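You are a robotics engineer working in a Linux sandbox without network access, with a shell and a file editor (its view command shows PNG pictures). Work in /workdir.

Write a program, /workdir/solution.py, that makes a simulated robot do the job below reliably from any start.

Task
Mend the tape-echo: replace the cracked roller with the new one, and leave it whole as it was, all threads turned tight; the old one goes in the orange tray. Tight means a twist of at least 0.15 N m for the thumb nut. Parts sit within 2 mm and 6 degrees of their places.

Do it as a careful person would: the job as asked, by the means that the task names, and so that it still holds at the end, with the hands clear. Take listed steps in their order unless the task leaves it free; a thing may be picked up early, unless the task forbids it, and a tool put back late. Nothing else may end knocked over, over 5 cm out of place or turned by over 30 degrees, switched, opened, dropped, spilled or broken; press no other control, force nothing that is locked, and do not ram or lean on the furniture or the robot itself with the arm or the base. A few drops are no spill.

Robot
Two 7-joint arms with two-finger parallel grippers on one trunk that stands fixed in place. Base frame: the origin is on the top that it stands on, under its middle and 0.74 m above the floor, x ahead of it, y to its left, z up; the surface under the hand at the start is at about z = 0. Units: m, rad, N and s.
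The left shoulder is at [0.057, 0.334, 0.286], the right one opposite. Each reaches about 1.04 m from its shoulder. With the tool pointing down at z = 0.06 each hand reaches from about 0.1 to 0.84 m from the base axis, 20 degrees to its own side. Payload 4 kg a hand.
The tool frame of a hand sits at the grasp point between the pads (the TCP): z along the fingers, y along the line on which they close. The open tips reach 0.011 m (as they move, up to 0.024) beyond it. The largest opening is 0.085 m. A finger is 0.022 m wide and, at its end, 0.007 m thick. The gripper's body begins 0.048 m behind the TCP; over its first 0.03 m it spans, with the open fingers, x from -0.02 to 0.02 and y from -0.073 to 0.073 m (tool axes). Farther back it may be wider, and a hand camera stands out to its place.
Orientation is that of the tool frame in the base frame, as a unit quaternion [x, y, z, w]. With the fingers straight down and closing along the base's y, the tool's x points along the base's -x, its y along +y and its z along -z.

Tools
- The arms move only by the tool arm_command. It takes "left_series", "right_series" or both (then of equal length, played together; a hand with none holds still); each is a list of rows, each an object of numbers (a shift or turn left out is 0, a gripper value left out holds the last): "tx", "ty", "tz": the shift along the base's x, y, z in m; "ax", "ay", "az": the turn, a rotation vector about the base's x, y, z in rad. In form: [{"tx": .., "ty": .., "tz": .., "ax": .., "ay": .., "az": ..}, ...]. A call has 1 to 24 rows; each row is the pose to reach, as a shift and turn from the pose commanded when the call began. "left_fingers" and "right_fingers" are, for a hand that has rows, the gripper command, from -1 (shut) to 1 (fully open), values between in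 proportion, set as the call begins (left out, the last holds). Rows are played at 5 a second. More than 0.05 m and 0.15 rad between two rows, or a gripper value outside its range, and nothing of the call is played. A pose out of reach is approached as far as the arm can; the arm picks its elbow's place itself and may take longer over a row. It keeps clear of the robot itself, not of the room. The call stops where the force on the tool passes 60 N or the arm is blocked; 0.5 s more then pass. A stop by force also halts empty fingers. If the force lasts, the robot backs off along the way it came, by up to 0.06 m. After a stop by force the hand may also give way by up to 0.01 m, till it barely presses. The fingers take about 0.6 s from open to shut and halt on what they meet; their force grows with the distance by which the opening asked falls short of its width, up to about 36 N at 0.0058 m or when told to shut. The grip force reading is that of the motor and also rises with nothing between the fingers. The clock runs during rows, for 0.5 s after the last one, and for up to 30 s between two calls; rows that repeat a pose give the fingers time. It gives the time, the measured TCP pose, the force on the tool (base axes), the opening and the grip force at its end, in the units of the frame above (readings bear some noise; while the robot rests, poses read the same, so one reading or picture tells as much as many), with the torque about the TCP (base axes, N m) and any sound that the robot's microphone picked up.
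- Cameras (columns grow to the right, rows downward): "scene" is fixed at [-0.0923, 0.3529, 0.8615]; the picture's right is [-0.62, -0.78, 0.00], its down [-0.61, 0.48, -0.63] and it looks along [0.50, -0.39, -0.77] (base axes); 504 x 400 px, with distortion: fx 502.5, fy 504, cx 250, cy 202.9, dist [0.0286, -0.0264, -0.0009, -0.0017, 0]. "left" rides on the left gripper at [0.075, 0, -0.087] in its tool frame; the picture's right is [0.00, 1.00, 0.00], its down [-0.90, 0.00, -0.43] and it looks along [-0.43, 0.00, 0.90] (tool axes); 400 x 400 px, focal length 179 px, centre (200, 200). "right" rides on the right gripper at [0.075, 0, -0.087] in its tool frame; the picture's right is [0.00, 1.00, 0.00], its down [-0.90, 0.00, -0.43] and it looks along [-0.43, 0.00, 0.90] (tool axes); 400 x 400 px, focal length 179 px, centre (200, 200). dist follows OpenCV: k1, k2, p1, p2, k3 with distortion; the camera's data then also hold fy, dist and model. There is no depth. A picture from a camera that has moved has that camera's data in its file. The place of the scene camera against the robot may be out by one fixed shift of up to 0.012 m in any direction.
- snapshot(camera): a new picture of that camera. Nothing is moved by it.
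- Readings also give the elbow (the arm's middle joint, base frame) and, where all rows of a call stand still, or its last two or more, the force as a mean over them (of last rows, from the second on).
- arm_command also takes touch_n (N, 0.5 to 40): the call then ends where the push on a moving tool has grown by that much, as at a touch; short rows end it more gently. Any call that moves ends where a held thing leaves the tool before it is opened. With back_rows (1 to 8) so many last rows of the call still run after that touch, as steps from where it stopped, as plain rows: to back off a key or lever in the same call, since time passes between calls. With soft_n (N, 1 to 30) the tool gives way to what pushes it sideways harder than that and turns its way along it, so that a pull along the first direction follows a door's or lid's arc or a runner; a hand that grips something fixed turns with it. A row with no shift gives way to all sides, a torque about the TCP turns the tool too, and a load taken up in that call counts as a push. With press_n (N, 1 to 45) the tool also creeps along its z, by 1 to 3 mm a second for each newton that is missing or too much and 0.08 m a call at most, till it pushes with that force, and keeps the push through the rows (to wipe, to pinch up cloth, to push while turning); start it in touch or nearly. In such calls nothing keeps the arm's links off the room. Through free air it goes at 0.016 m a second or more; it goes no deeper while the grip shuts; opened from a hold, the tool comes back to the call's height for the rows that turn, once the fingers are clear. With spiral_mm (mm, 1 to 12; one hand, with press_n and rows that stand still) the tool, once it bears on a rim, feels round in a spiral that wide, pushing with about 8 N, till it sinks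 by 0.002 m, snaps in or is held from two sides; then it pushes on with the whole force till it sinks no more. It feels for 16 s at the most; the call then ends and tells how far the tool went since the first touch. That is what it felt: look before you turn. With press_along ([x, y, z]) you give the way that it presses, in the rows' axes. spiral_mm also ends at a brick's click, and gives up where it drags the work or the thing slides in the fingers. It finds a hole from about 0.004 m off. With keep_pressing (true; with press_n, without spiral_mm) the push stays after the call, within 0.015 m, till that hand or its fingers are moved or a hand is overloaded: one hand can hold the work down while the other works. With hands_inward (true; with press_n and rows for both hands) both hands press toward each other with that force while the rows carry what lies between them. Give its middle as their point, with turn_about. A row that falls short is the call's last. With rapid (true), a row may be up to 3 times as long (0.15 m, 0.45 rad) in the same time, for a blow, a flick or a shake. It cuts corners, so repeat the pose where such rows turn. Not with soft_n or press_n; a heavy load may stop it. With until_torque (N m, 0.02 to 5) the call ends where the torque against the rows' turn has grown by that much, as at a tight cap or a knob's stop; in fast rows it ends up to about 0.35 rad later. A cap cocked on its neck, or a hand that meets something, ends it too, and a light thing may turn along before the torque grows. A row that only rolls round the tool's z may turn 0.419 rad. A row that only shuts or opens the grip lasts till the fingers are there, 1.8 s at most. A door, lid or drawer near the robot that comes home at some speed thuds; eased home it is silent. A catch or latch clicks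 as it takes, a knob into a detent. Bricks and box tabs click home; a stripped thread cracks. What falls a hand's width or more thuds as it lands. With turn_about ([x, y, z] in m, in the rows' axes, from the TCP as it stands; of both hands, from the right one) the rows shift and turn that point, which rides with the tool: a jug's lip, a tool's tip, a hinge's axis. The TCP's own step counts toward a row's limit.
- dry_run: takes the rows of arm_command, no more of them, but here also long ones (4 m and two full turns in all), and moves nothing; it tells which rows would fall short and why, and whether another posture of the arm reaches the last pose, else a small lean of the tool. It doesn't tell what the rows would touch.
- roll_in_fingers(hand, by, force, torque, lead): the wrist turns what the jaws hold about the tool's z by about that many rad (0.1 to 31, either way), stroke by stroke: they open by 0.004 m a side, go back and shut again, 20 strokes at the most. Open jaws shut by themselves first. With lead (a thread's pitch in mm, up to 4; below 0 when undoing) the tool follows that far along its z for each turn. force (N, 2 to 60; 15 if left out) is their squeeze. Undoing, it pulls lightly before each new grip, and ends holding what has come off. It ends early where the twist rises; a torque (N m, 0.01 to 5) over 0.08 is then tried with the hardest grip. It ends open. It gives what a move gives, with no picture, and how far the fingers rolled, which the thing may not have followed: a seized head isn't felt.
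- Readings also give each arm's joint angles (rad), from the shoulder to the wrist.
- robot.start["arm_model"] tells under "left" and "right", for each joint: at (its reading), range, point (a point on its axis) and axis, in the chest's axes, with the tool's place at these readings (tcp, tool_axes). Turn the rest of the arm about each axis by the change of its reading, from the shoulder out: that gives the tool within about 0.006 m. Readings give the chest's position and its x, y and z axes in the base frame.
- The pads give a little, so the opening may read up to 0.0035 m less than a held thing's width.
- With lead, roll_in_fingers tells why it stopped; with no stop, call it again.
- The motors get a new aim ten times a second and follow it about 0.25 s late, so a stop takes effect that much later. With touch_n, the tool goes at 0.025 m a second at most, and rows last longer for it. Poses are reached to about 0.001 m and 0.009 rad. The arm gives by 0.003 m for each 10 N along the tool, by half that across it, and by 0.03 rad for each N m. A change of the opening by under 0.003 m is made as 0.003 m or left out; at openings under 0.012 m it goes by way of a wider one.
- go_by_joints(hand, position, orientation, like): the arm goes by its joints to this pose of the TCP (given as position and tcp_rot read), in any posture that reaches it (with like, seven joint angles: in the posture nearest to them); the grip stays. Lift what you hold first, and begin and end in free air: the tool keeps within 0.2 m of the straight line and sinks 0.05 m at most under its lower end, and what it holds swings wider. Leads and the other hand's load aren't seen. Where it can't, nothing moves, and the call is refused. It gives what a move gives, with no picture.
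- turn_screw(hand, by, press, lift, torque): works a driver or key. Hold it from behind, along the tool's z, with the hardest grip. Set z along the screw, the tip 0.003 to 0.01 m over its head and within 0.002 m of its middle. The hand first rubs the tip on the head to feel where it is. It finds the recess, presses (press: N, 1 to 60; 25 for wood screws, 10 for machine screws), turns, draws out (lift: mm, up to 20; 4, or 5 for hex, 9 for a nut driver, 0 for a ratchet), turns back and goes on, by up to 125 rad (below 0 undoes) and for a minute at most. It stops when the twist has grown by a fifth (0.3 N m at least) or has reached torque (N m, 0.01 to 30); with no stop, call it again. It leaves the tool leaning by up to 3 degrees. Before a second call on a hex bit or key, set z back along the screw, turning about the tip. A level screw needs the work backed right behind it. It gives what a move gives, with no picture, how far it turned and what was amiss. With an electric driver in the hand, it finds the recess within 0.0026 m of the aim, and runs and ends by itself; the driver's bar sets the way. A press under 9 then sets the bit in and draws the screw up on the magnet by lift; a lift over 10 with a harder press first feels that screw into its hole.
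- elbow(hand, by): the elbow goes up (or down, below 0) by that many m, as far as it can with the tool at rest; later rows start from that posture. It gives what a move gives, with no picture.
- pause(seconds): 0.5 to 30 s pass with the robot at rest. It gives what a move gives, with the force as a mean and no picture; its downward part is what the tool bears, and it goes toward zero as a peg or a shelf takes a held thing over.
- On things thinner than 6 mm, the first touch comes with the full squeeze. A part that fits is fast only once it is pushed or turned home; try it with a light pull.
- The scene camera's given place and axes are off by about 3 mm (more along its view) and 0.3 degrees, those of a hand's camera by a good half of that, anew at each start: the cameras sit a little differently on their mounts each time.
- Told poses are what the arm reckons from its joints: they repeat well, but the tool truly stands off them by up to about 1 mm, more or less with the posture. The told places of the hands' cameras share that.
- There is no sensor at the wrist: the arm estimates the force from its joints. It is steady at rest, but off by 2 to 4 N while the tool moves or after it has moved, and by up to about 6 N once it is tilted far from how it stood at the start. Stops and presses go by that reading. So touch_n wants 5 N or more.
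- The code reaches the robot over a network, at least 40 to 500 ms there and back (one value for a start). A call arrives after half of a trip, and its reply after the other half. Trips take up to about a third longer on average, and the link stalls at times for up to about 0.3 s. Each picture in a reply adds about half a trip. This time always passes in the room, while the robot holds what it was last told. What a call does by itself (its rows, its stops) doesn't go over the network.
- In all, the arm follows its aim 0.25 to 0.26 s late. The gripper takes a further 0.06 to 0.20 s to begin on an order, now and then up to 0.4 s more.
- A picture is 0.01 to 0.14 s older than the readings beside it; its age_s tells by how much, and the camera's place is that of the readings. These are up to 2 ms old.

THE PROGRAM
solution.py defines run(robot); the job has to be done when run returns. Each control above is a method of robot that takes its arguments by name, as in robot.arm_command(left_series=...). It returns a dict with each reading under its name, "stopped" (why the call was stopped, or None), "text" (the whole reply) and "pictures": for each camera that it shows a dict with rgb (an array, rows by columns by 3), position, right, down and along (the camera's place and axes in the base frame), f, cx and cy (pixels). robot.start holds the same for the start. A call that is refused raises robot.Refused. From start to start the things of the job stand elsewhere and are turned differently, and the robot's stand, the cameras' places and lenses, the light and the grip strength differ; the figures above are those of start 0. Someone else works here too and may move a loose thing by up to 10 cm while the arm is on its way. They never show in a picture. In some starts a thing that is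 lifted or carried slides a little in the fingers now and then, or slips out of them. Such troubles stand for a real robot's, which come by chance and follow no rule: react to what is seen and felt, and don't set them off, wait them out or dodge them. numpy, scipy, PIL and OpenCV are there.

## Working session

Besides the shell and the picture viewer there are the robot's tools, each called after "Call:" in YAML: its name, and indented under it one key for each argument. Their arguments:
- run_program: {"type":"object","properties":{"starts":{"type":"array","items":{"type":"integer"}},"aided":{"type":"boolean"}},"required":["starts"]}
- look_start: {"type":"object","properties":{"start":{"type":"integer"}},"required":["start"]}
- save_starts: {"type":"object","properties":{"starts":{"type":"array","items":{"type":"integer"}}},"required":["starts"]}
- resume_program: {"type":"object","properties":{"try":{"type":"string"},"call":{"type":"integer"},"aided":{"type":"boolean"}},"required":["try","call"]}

Start 0 reads:
clock: 0.0
left_position: [0.4708, 0.2721, 0.3375]
left_tcp_rot: [0.0, 1.0, 0.0, 0.001]
left_force: [0.0, 0.0, 0.0]
left_moment: [0.0, 0.0, 0.0]
left_finger_gap: 0.0851
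left_finger_force: 0.0
left_joint angles: [-0.586, 0.449, -1.126, 1.445, 0.405, 1.497, 2.613]
left_elbow: [0.203, 0.4361, 0.6671]
right_position: [0.4331, -0.1541, 0.3342]
right_tcp_rot: [-0.001, 1.0, 0.0, 0.0]
right_force: [0.0, 0.0, 0.0]
right_moment: [0.0, 0.0, 0.0]
right_finger_gap: 0.0851
right_finger_force: 0.0
right_joint angles: [-0.091, 0.326, -0.74, 1.466, 0.22, 1.433, 2.489]
right_elbow: [0.19, -0.349, 0.6861]
chest position: [-0.0, 0.0002, 0.2859]
chest axes: [[1.0, -0.0002, 0.0], [0.0002, 1.0, 0.0], [0.0, 0.0, 1.0]]
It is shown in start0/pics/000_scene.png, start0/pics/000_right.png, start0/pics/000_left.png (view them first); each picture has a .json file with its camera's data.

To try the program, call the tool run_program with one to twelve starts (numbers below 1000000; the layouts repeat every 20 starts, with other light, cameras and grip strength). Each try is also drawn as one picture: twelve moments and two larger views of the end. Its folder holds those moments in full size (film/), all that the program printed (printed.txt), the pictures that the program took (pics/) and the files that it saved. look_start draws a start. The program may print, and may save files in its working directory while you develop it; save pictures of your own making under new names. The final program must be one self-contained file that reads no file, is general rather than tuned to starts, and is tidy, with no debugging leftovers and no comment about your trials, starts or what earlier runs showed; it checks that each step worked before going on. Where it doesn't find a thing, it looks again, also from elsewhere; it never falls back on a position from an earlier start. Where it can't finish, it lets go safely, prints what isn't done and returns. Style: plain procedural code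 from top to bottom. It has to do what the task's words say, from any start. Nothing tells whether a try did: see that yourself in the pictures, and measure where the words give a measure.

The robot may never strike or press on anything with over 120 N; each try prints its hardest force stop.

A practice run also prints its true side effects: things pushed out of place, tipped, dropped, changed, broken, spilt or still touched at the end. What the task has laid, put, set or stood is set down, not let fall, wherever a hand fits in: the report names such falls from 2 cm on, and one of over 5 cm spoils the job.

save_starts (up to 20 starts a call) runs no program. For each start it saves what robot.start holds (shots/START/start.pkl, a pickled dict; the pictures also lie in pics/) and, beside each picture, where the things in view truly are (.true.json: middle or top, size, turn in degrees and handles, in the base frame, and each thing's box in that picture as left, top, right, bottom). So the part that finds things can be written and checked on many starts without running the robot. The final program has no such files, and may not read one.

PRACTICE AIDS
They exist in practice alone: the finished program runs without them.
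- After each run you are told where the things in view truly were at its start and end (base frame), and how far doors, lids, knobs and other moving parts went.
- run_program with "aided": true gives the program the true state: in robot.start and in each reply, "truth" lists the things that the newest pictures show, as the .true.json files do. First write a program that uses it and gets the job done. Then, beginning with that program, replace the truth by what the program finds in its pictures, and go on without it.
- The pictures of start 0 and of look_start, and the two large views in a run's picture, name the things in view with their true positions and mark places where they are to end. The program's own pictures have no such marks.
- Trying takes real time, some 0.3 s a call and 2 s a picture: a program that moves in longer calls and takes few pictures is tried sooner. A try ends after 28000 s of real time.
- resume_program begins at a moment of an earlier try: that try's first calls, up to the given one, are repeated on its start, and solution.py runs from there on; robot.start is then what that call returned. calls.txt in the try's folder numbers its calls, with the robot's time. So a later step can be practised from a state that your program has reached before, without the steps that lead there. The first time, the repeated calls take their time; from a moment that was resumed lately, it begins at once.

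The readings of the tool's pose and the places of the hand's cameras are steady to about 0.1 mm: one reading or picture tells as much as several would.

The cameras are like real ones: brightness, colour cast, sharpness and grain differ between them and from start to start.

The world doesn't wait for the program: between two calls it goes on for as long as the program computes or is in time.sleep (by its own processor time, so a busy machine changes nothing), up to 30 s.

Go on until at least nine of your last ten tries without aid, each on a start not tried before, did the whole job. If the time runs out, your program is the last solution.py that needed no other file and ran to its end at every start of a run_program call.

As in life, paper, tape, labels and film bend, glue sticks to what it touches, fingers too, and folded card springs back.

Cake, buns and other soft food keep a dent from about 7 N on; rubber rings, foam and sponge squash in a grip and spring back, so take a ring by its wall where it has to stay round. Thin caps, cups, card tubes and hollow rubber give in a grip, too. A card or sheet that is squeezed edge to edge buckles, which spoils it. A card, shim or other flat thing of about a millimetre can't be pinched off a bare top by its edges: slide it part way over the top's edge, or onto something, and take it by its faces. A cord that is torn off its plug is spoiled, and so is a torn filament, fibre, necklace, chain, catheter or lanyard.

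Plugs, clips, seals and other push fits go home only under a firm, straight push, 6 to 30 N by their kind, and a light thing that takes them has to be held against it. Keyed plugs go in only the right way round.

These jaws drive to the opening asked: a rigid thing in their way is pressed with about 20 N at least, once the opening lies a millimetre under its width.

```bash
cd /workdir; ls -laR . | head -50; cat start0/pics/*.json
```

```text
.:
total 16
drwxr-xr-x  4 agent agent 4096 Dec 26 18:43 .
drwxr-xr-x 22 root  root  4096 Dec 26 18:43 ..
drwxr-xr-x  2 agent agent 4096 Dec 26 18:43 pics
drwxr-xr-x  3 agent agent 4096 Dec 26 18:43 start0

./pics:
total 8
drwxr-xr-x 2 agent agent 4096 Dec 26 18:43 .
drwxr-xr-x 4 agent agent 4096 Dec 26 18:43 ..

./start0:
total 12
drwxr-xr-x 3 agent agent 4096 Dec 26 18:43 .
drwxr-xr-x 4 agent agent 4096 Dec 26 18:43 ..
drwxr-xr-x 2 agent agent 4096 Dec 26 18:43 pics

./start0/pics:
total 780
drwxr-xr-x 2 agent agent   4096 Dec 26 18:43 .
drwxr-xr-x 3 agent agent   4096 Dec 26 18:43 ..
-rw-r--r-- 1 agent agent    191 Jan  1  1970 000_left.json
-rw-r--r-- 1 agent agent 231751 Jan  1  1970 000_left.png
-rw-r--r-- 1 agent agent    197 Jan  1  1970 000_right.json
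-rw-r--r-- 1 agent agent 232549 Jan  1  1970 000_right.png
-rw-r--r-- 1 agent agent    279 Jan  1  1970 000_scene.json
-rw-r--r-- 1 agent agent 309873 Jan  1  1970 000_scene.png
{"position": [0.3956, 0.2721, 0.4241], "right": [0.0001, 1.0, -0.0002], "down": [0.9019, 0.0, 0.432], "along": [0.432, -0.0002, -0.9019], "f": 178.9, "cx": 200.0, "cy": 200.0, "age_s": 0.037}{"position": [0.3577, -0.1546, 0.4219], "right": [-0.0015, 1.0, -0.0003], "down": [0.9026, 0.0016, 0.4305], "along": [0.4305, 0.0004, -0.9026], "f": 178.9, "cx": 200.0, "cy": 200.0, "age_s": 0.036}{"position": [-0.0923, 0.3529, 0.8615], "right": [-0.6204, -0.7843, 0.0], "down": [-0.6075, 0.4805, -0.6324], "along": [0.496, -0.3923, -0.7746], "f": 502.5, "cx": 250.0, "cy": 202.9, "fy": 504.0, "dist": [0.0286, -0.0264, -0.0009, -0.0017, 0], "model": "radial", "age_s": 0.084}
```

View /workdir/start0/pics/000_scene.png

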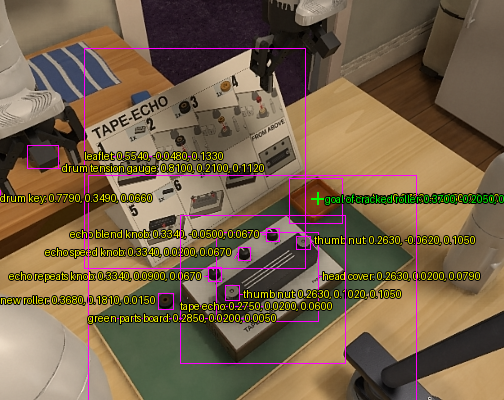

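View /workdir/start0/pics/000_right.png

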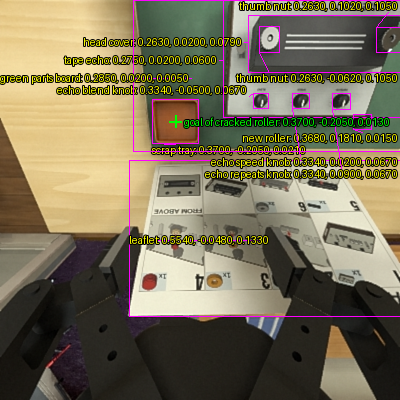

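View /workdir/start0/pics/000_left.png

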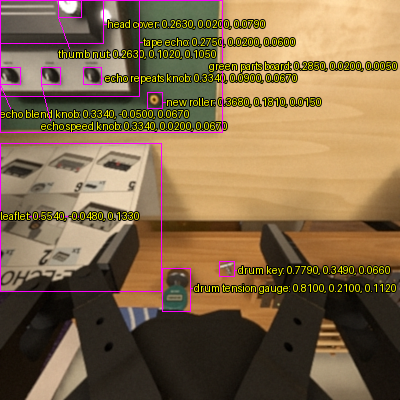

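Call:
save_starts:
  starts: [0,1,2,3,4,5,6,7,8,9,10,11,12,13,14,15,16,17,18,19]

```text
shots/0: start.pkl, pics/000_scene.true.json, pics/000_right.true.json, pics/000_left.true.json
shots/1: start.pkl, pics/000_scene.true.json, pics/000_right.true.json, pics/000_left.true.json
shots/2: start.pkl, pics/000_scene.true.json, pics/000_right.true.json, pics/000_left.true.json
shots/3: start.pkl, pics/000_scene.true.json, pics/000_right.true.json, pics/000_left.true.json
shots/4: start.pkl, pics/000_scene.true.json, pics/000_right.true.json, pics/000_left.true.json
shots/5: start.pkl, pics/000_scene.true.json, pics/000_right.true.json, pics/000_left.true.json
shots/6: start.pkl, pics/000_scene.true.json, pics/000_right.true.json, pics/000_left.true.json
shots/7: start.pkl, pics/000_scene.true.json, pics/000_right.true.json, pics/000_left.true.json
shots/8: start.pkl, pics/000_scene.true.json, pics/000_right.true.json, pics/000_left.true.json
shots/9: start.pkl, pics/000_scene.true.json, pics/000_right.true.json, pics/000_left.true.json
shots/10: start.pkl, pics/000_scene.true.json, pics/000_right.true.json, pics/000_left.true.json
shots/11: start.pkl, pics/000_scene.true.json, pics/000_right.true.json, pics/000_left.true.json
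shots/12: start.pkl, pics/000_scene.true.json, pics/000_right.true.json, pics/000_left.true.json
shots/13: start.pkl, pics/000_scene.true.json, pics/000_right.true.json, pics/000_left.true.json
shots/14: start.pkl, pics/000_scene.true.json, pics/000_right.true.json, pics/000_left.true.json
shots/15: start.pkl, pics/000_scene.true.json, pics/000_right.true.json, pics/000_left.true.json
shots/16: start.pkl, pics/000_scene.true.json, pics/000_right.true.json, pics/000_left.true.json
shots/17: start.pkl, pics/000_scene.true.json, pics/000_right.true.json, pics/000_left.true.json
shots/18: start.pkl, pics/000_scene.true.json, pics/000_right.true.json, pics/000_left.true.json
shots/19: start.pkl, pics/000_scene.true.json, pics/000_right.true.json, pics/000_left.true.json
```

```bash
cd /workdir; ls -R shots/0; cat shots/0/pics/000_scene.true.json; echo; nproc; free -g; python3 -c "
import pickle
d=pickle.load(open('shots/0/start.pkl','rb'))
for k,v in d.items():
    if k=='pictures':
        for c,p in v.items(): print(c,{a:(b if a!='rgb' else b.shape) for a,b in p.items()})
    else: print(k,v)
import cv2,scipy,numpy,sys; print(cv2.__version__,scipy.__version__,numpy.__version__,sys.version)
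"; pip list 2>/dev/null
```

```text
shots/0:
pics
start.pkl

shots/0/pics:
000_left.json
000_left.png
000_left.true.json
000_right.json
000_right.png
000_right.true.json
000_scene.json
000_scene.png
000_scene.true.json
{"time_s": 0.0, "things": [{"name": "new roller", "centre": [0.368, 0.181, 0.015], "size": [0.028, 0.028, 0.012], "yaw": -14.0, "tilt": 0, "foot_top_z": [0.009, 0.021], "box": [158, 293, 173, 309]}, {"name": "head cover", "centre": [0.263, 0.02, 0.079], "size": [0.192, 0.056, 0.038], "yaw": -90.0, "tilt": 0, "foot_top_z": [0.06, 0.098], "box": [216, 232, 318, 321]}, {"name": "thumb nut", "centre": [0.263, 0.102, 0.105], "size": [0.024, 0.024, 0.014], "yaw": -90.0, "tilt": 0, "foot_top_z": [0.098, 0.112], "box": [225, 285, 239, 300]}, {"name": "thumb nut", "centre": [0.263, -0.062, 0.105], "size": [0.024, 0.024, 0.014], "yaw": -90.0, "tilt": 0, "foot_top_z": [0.098, 0.112], "box": [296, 236, 310, 249]}, {"name": "orange tray", "top": [0.37, -0.205, 0.013], "size": [0.08, 0.07], "yaw": -90.0}, {"name": "leaflet", "centre": [0.554, -0.048, 0.133], "size": [0.42, 0.193, 0.265], "yaw": -88.0, "tilt": 0, "foot_top_z": [0.0, 0.265], "box": [84, 48, 305, 268]}, {"name": "echo blend knob", "centre": [0.334, -0.05, 0.067], "handles": [[0.334, -0.05, 0.068]], "moves": "turns", "axis": [0.0, 0.0, -1.0], "pivot": [0.334, -0.05, 0.059], "now": 0.0, "shut_open": [-135.0, 135.0], "box": [266, 228, 279, 241]}, {"name": "scrap tray", "centre": [0.37, -0.205, 0.021], "size": [0.09, 0.08, 0.024], "yaw": -90.0, "tilt": 0, "foot_top_z": [0.009, 0.033], "box": [289, 178, 342, 223]}, {"name": "echo speed knob", "centre": [0.334, 0.02, 0.067], "handles": [[0.334, 0.02, 0.068]], "moves": "turns", "axis": [0.0, 0.0, -1.0], "pivot": [0.334, 0.02, 0.059], "now": 0.0, "shut_open": [-135.0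, 135.0], "box": [238, 247, 250, 260]}, {"name": "echo repeats knob", "centre": [0.334, 0.09, 0.067], "handles": [[0.334, 0.09, 0.068]], "moves": "turns", "axis": [0.0, 0.0, -1.0], "pivot": [0.334, 0.09, 0.059], "now": 0.0, "shut_open": [-135.0, 135.0], "box": [208, 267, 221, 281]}, {"name": "tape echo", "centre": [0.275, 0.02, 0.06], "size": [0.26, 0.17, 0.101], "yaw": -90.0, "tilt": 0, "foot_top_z": [0.009, 0.11], "box": [180, 215, 345, 363]}, {"name": "green parts board", "centre": [0.285, 0.02, 0.005], "size": [0.58, 0.29, 0.009], "yaw": -90.0, "tilt": 0, "foot_top_z": [0.0, 0.009], "box": [88, 175, 416, 407]}, {"name": "drum key", "centre": [0.779, 0.349, 0.066], "size": [0.042, 0.043, 0.012], "yaw": -70.0, "tilt": 0, "foot_top_z": [0.06, 0.072], "box": [-10, 190, 0, 202]}, {"name": "drum tension gauge", "centre": [0.81, 0.21, 0.112], "size": [0.064, 0.064, 0.104], "yaw": -90.0, "tilt": 0, "foot_top_z": [0.06, 0.164], "box": [27, 145, 58, 168]}]}
2
               total        used        free      shared  buff/cache   available
Mem:               3           0           3           0           0           3
Swap:              0           0           0
stopped None
text clock: 0.0
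left_position: [0.4708, 0.2721, 0.3375]
left_tcp_rot: [0.0, 1.0, 0.0, 0.001]
left_force: [0.0, 0.0, 0.0]
left_moment: [0.0, 0.0, 0.0]
left_finger_gap: 0.0851
left_finger_force: 0.0
left_joint angles: [-0.586, 0.449, -1.126, 1.445, 0.405, 1.497, 2.613]
left_elbow: [0.203, 0.4361, 0.6671]
right_position: [0.4331, -0.1541, 0.3342]
right_tcp_rot: [-0.001, 1.0, 0.0, 0.0]
right_force: [0.0, 0.0, 0.0]
right_moment: [0.0, 0.0, 0.0]
right_finger_gap: 0.0851
right_finger_force: 0.0
right_joint angles: [-0.091, 0.326, -0.74, 1.466, 0.22, 1.433, 2.489]
right_elbow: [0.19, -0.349, 0.6861]
chest position: [-0.0, 0.0002, 0.2859]
chest axes: [[1.0, -0.0002, 0.0], [0.0002, 1.0, 0.0], [0.0, 0.0, 1.0]]
clock 0.0
left_position [0.4708, 0.2721, 0.3375]
left_tcp_rot [0.0, 1.0, 0.0, 0.001]
left_force [0.0, 0.0, 0.0]
left_moment [0.0, 0.0, 0.0]
left_finger_gap 0.0851
left_finger_force 0.0
left_joint angles [-0.586, 0.449, -1.126, 1.445, 0.405, 1.497, 2.613]
left_elbow [0.203, 0.4361, 0.6671]
right_position [0.4331, -0.1541, 0.3342]
right_tcp_rot [-0.001, 1.0, 0.0, 0.0]
right_force [0.0, 0.0, 0.0]
right_moment [0.0, 0.0, 0.0]
right_finger_gap 0.0851
right_finger_force 0.0
right_joint angles [-0.091, 0.326, -0.74, 1.466, 0.22, 1.433, 2.489]
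right_elbow [0.19, -0.349, 0.6861]
chest position [-0.0, 0.0002, 0.2859]
chest axes [[1.0, -0.0002, 0.0], [0.0002, 1.0, 0.0], [0.0, 0.0, 1.0]]
scene {'position': array([-0.0923,  0.3529,  0.8615]), 'right': array([-0.6204, -0.7843,  0.    ]), 'down': array([-0.6075,  0.4805, -0.6324]), 'along': array([ 0.496 , -0.3923, -0.7746]), 'f': 502.5, 'cx': 250.0, 'cy': 202.9, 'fy': 504.0, 'dist': array([ 0.0286, -0.0264, -0.0009, -0.0017,  0.    ]), 'model': 'radial', 'age_s': 0.084, 'rgb': (400, 504, 3)}
right {'position': array([ 0.3577, -0.1546,  0.4219]), 'right': array([-1.5e-03,  1.0e+00, -3.0e-04]), 'down': array([0.9026, 0.0016, 0.4305]), 'along': array([ 4.305e-01,  4.000e-04, -9.026e-01]), 'f': 178.9, 'cx': 200.0, 'cy': 200.0, 'age_s': 0.036, 'rgb': (400, 400, 3)}
left {'position': array([0.3956, 0.2721, 0.4241]), 'right': array([ 1.e-04,  1.e+00, -2.e-04]), 'down': array([0.9019, 0.    , 0.432 ]), 'along': array([ 4.320e-01, -2.000e-04, -9.019e-01]), 'f': 178.9, 'cx': 200.0, 'cy': 200.0, 'age_s': 0.037, 'rgb': (400, 400, 3)}
arm_model {'left': {'at': [-0.58661, 0.44855, -1.12644, 1.44566, 0.40439, 1.49749, 2.61293], 'range': [[-3.05433, 3.05433], [-2.19911, 2.19911], [-3.05433, 3.05433], [0.03491, 2.53073], [-3.05433, 3.05433], [-2.04204, 2.04204], [-3.05433, 3.05433]], 'point': [[0.06, 0.33, -0.1283], [0.057, 0.3345, 0.0], [0.1295, 0.3903, 0.1896], [0.2027, 0.4357, 0.3817], [0.3793, 0.3256, 0.369], [0.4705, 0.2721, 0.3613], [0.4705, 0.272, 0.1939]], 'axis': [[0.0, 0.0, -1.0], [-0.5535, 0.8328, 0.0], [0.3612, 0.2401, 0.901], [0.4395, 0.8084, -0.3916], [0.861, -0.5033, -0.0726], [0.5047, 0.8633, 0.0008], [0.0009, 0.0004, -1.0]], 'slides': [False, False, False, False, False, False, False], 'tcp': [0.4706, 0.2721, 0.0518], 'tool_axes': [[-1.0, 0.0004, -0.0009], [0.0004, 1.0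, 0.0004], [0.0009, 0.0004, -1.0]]}, 'right': {'at': [-0.09041, 0.32707, -0.74019, 1.46695, 0.21991, 1.43274, 2.48936], 'range': [[-3.05433, 3.05433], [-2.19911, 2.19911], [-3.05433, 3.05433], [0.03491, 2.53073], [-3.05433, 3.05433], [-2.04204, 2.04204], [-3.05433, 3.05433]], 'point': [[0.06, -0.33, -0.1283], [0.0595, -0.3354, 0.0], [0.1262, -0.3478, 0.1993], [0.1899, -0.3489, 0.3999], [0.3502, -0.2183, 0.3726], [0.4334, -0.1543, 0.358], [0.4332, -0.1541, 0.1905]], 'axis': [[0.0, 0.0, 1.0], [0.0904, 0.9959, 0.0], [-0.3199, 0.029, -0.947], [-0.5694, 0.793, 0.2167], [-0.7863, -0.6023, 0.1377], [-0.608, 0.794, 0.0007], [0.0004, -0.0005, 1.0]], 'slides': [False, False, False, False, False, False, False], 'tcp': [0.4331, -0.154, 0.0485], 'tool_axes': [[-1.0, -0.0013, 0.0004], [-0.0013, 1.0, 0.0005], [-0.0004, 0.0005, -1.0]]}}
4.12.0 1.16.1 2.3.5 3.13.15 (main, Aug  5 2026, 12:25:43) [GCC 15.3.0]
```

```bash
cd /workdir; mkdir -p v; python3 -c "
from PIL import Image
for k in range(2):
    W=Image.new('RGB',(504*4,400*3))
    for j in range(10):
        i=k*10+j
        W.paste(Image.open(f'shots/{i}/pics/000_scene.png'),((j%4)*504,(j//4)*400))
    W.save(f'v/scenes{k}.png')
Image.open('shots/0/pics/000_scene.png').resize((1512,1200),Image.LANCZOS).save('v/s0.png')
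"
```

```text
(no output)
```

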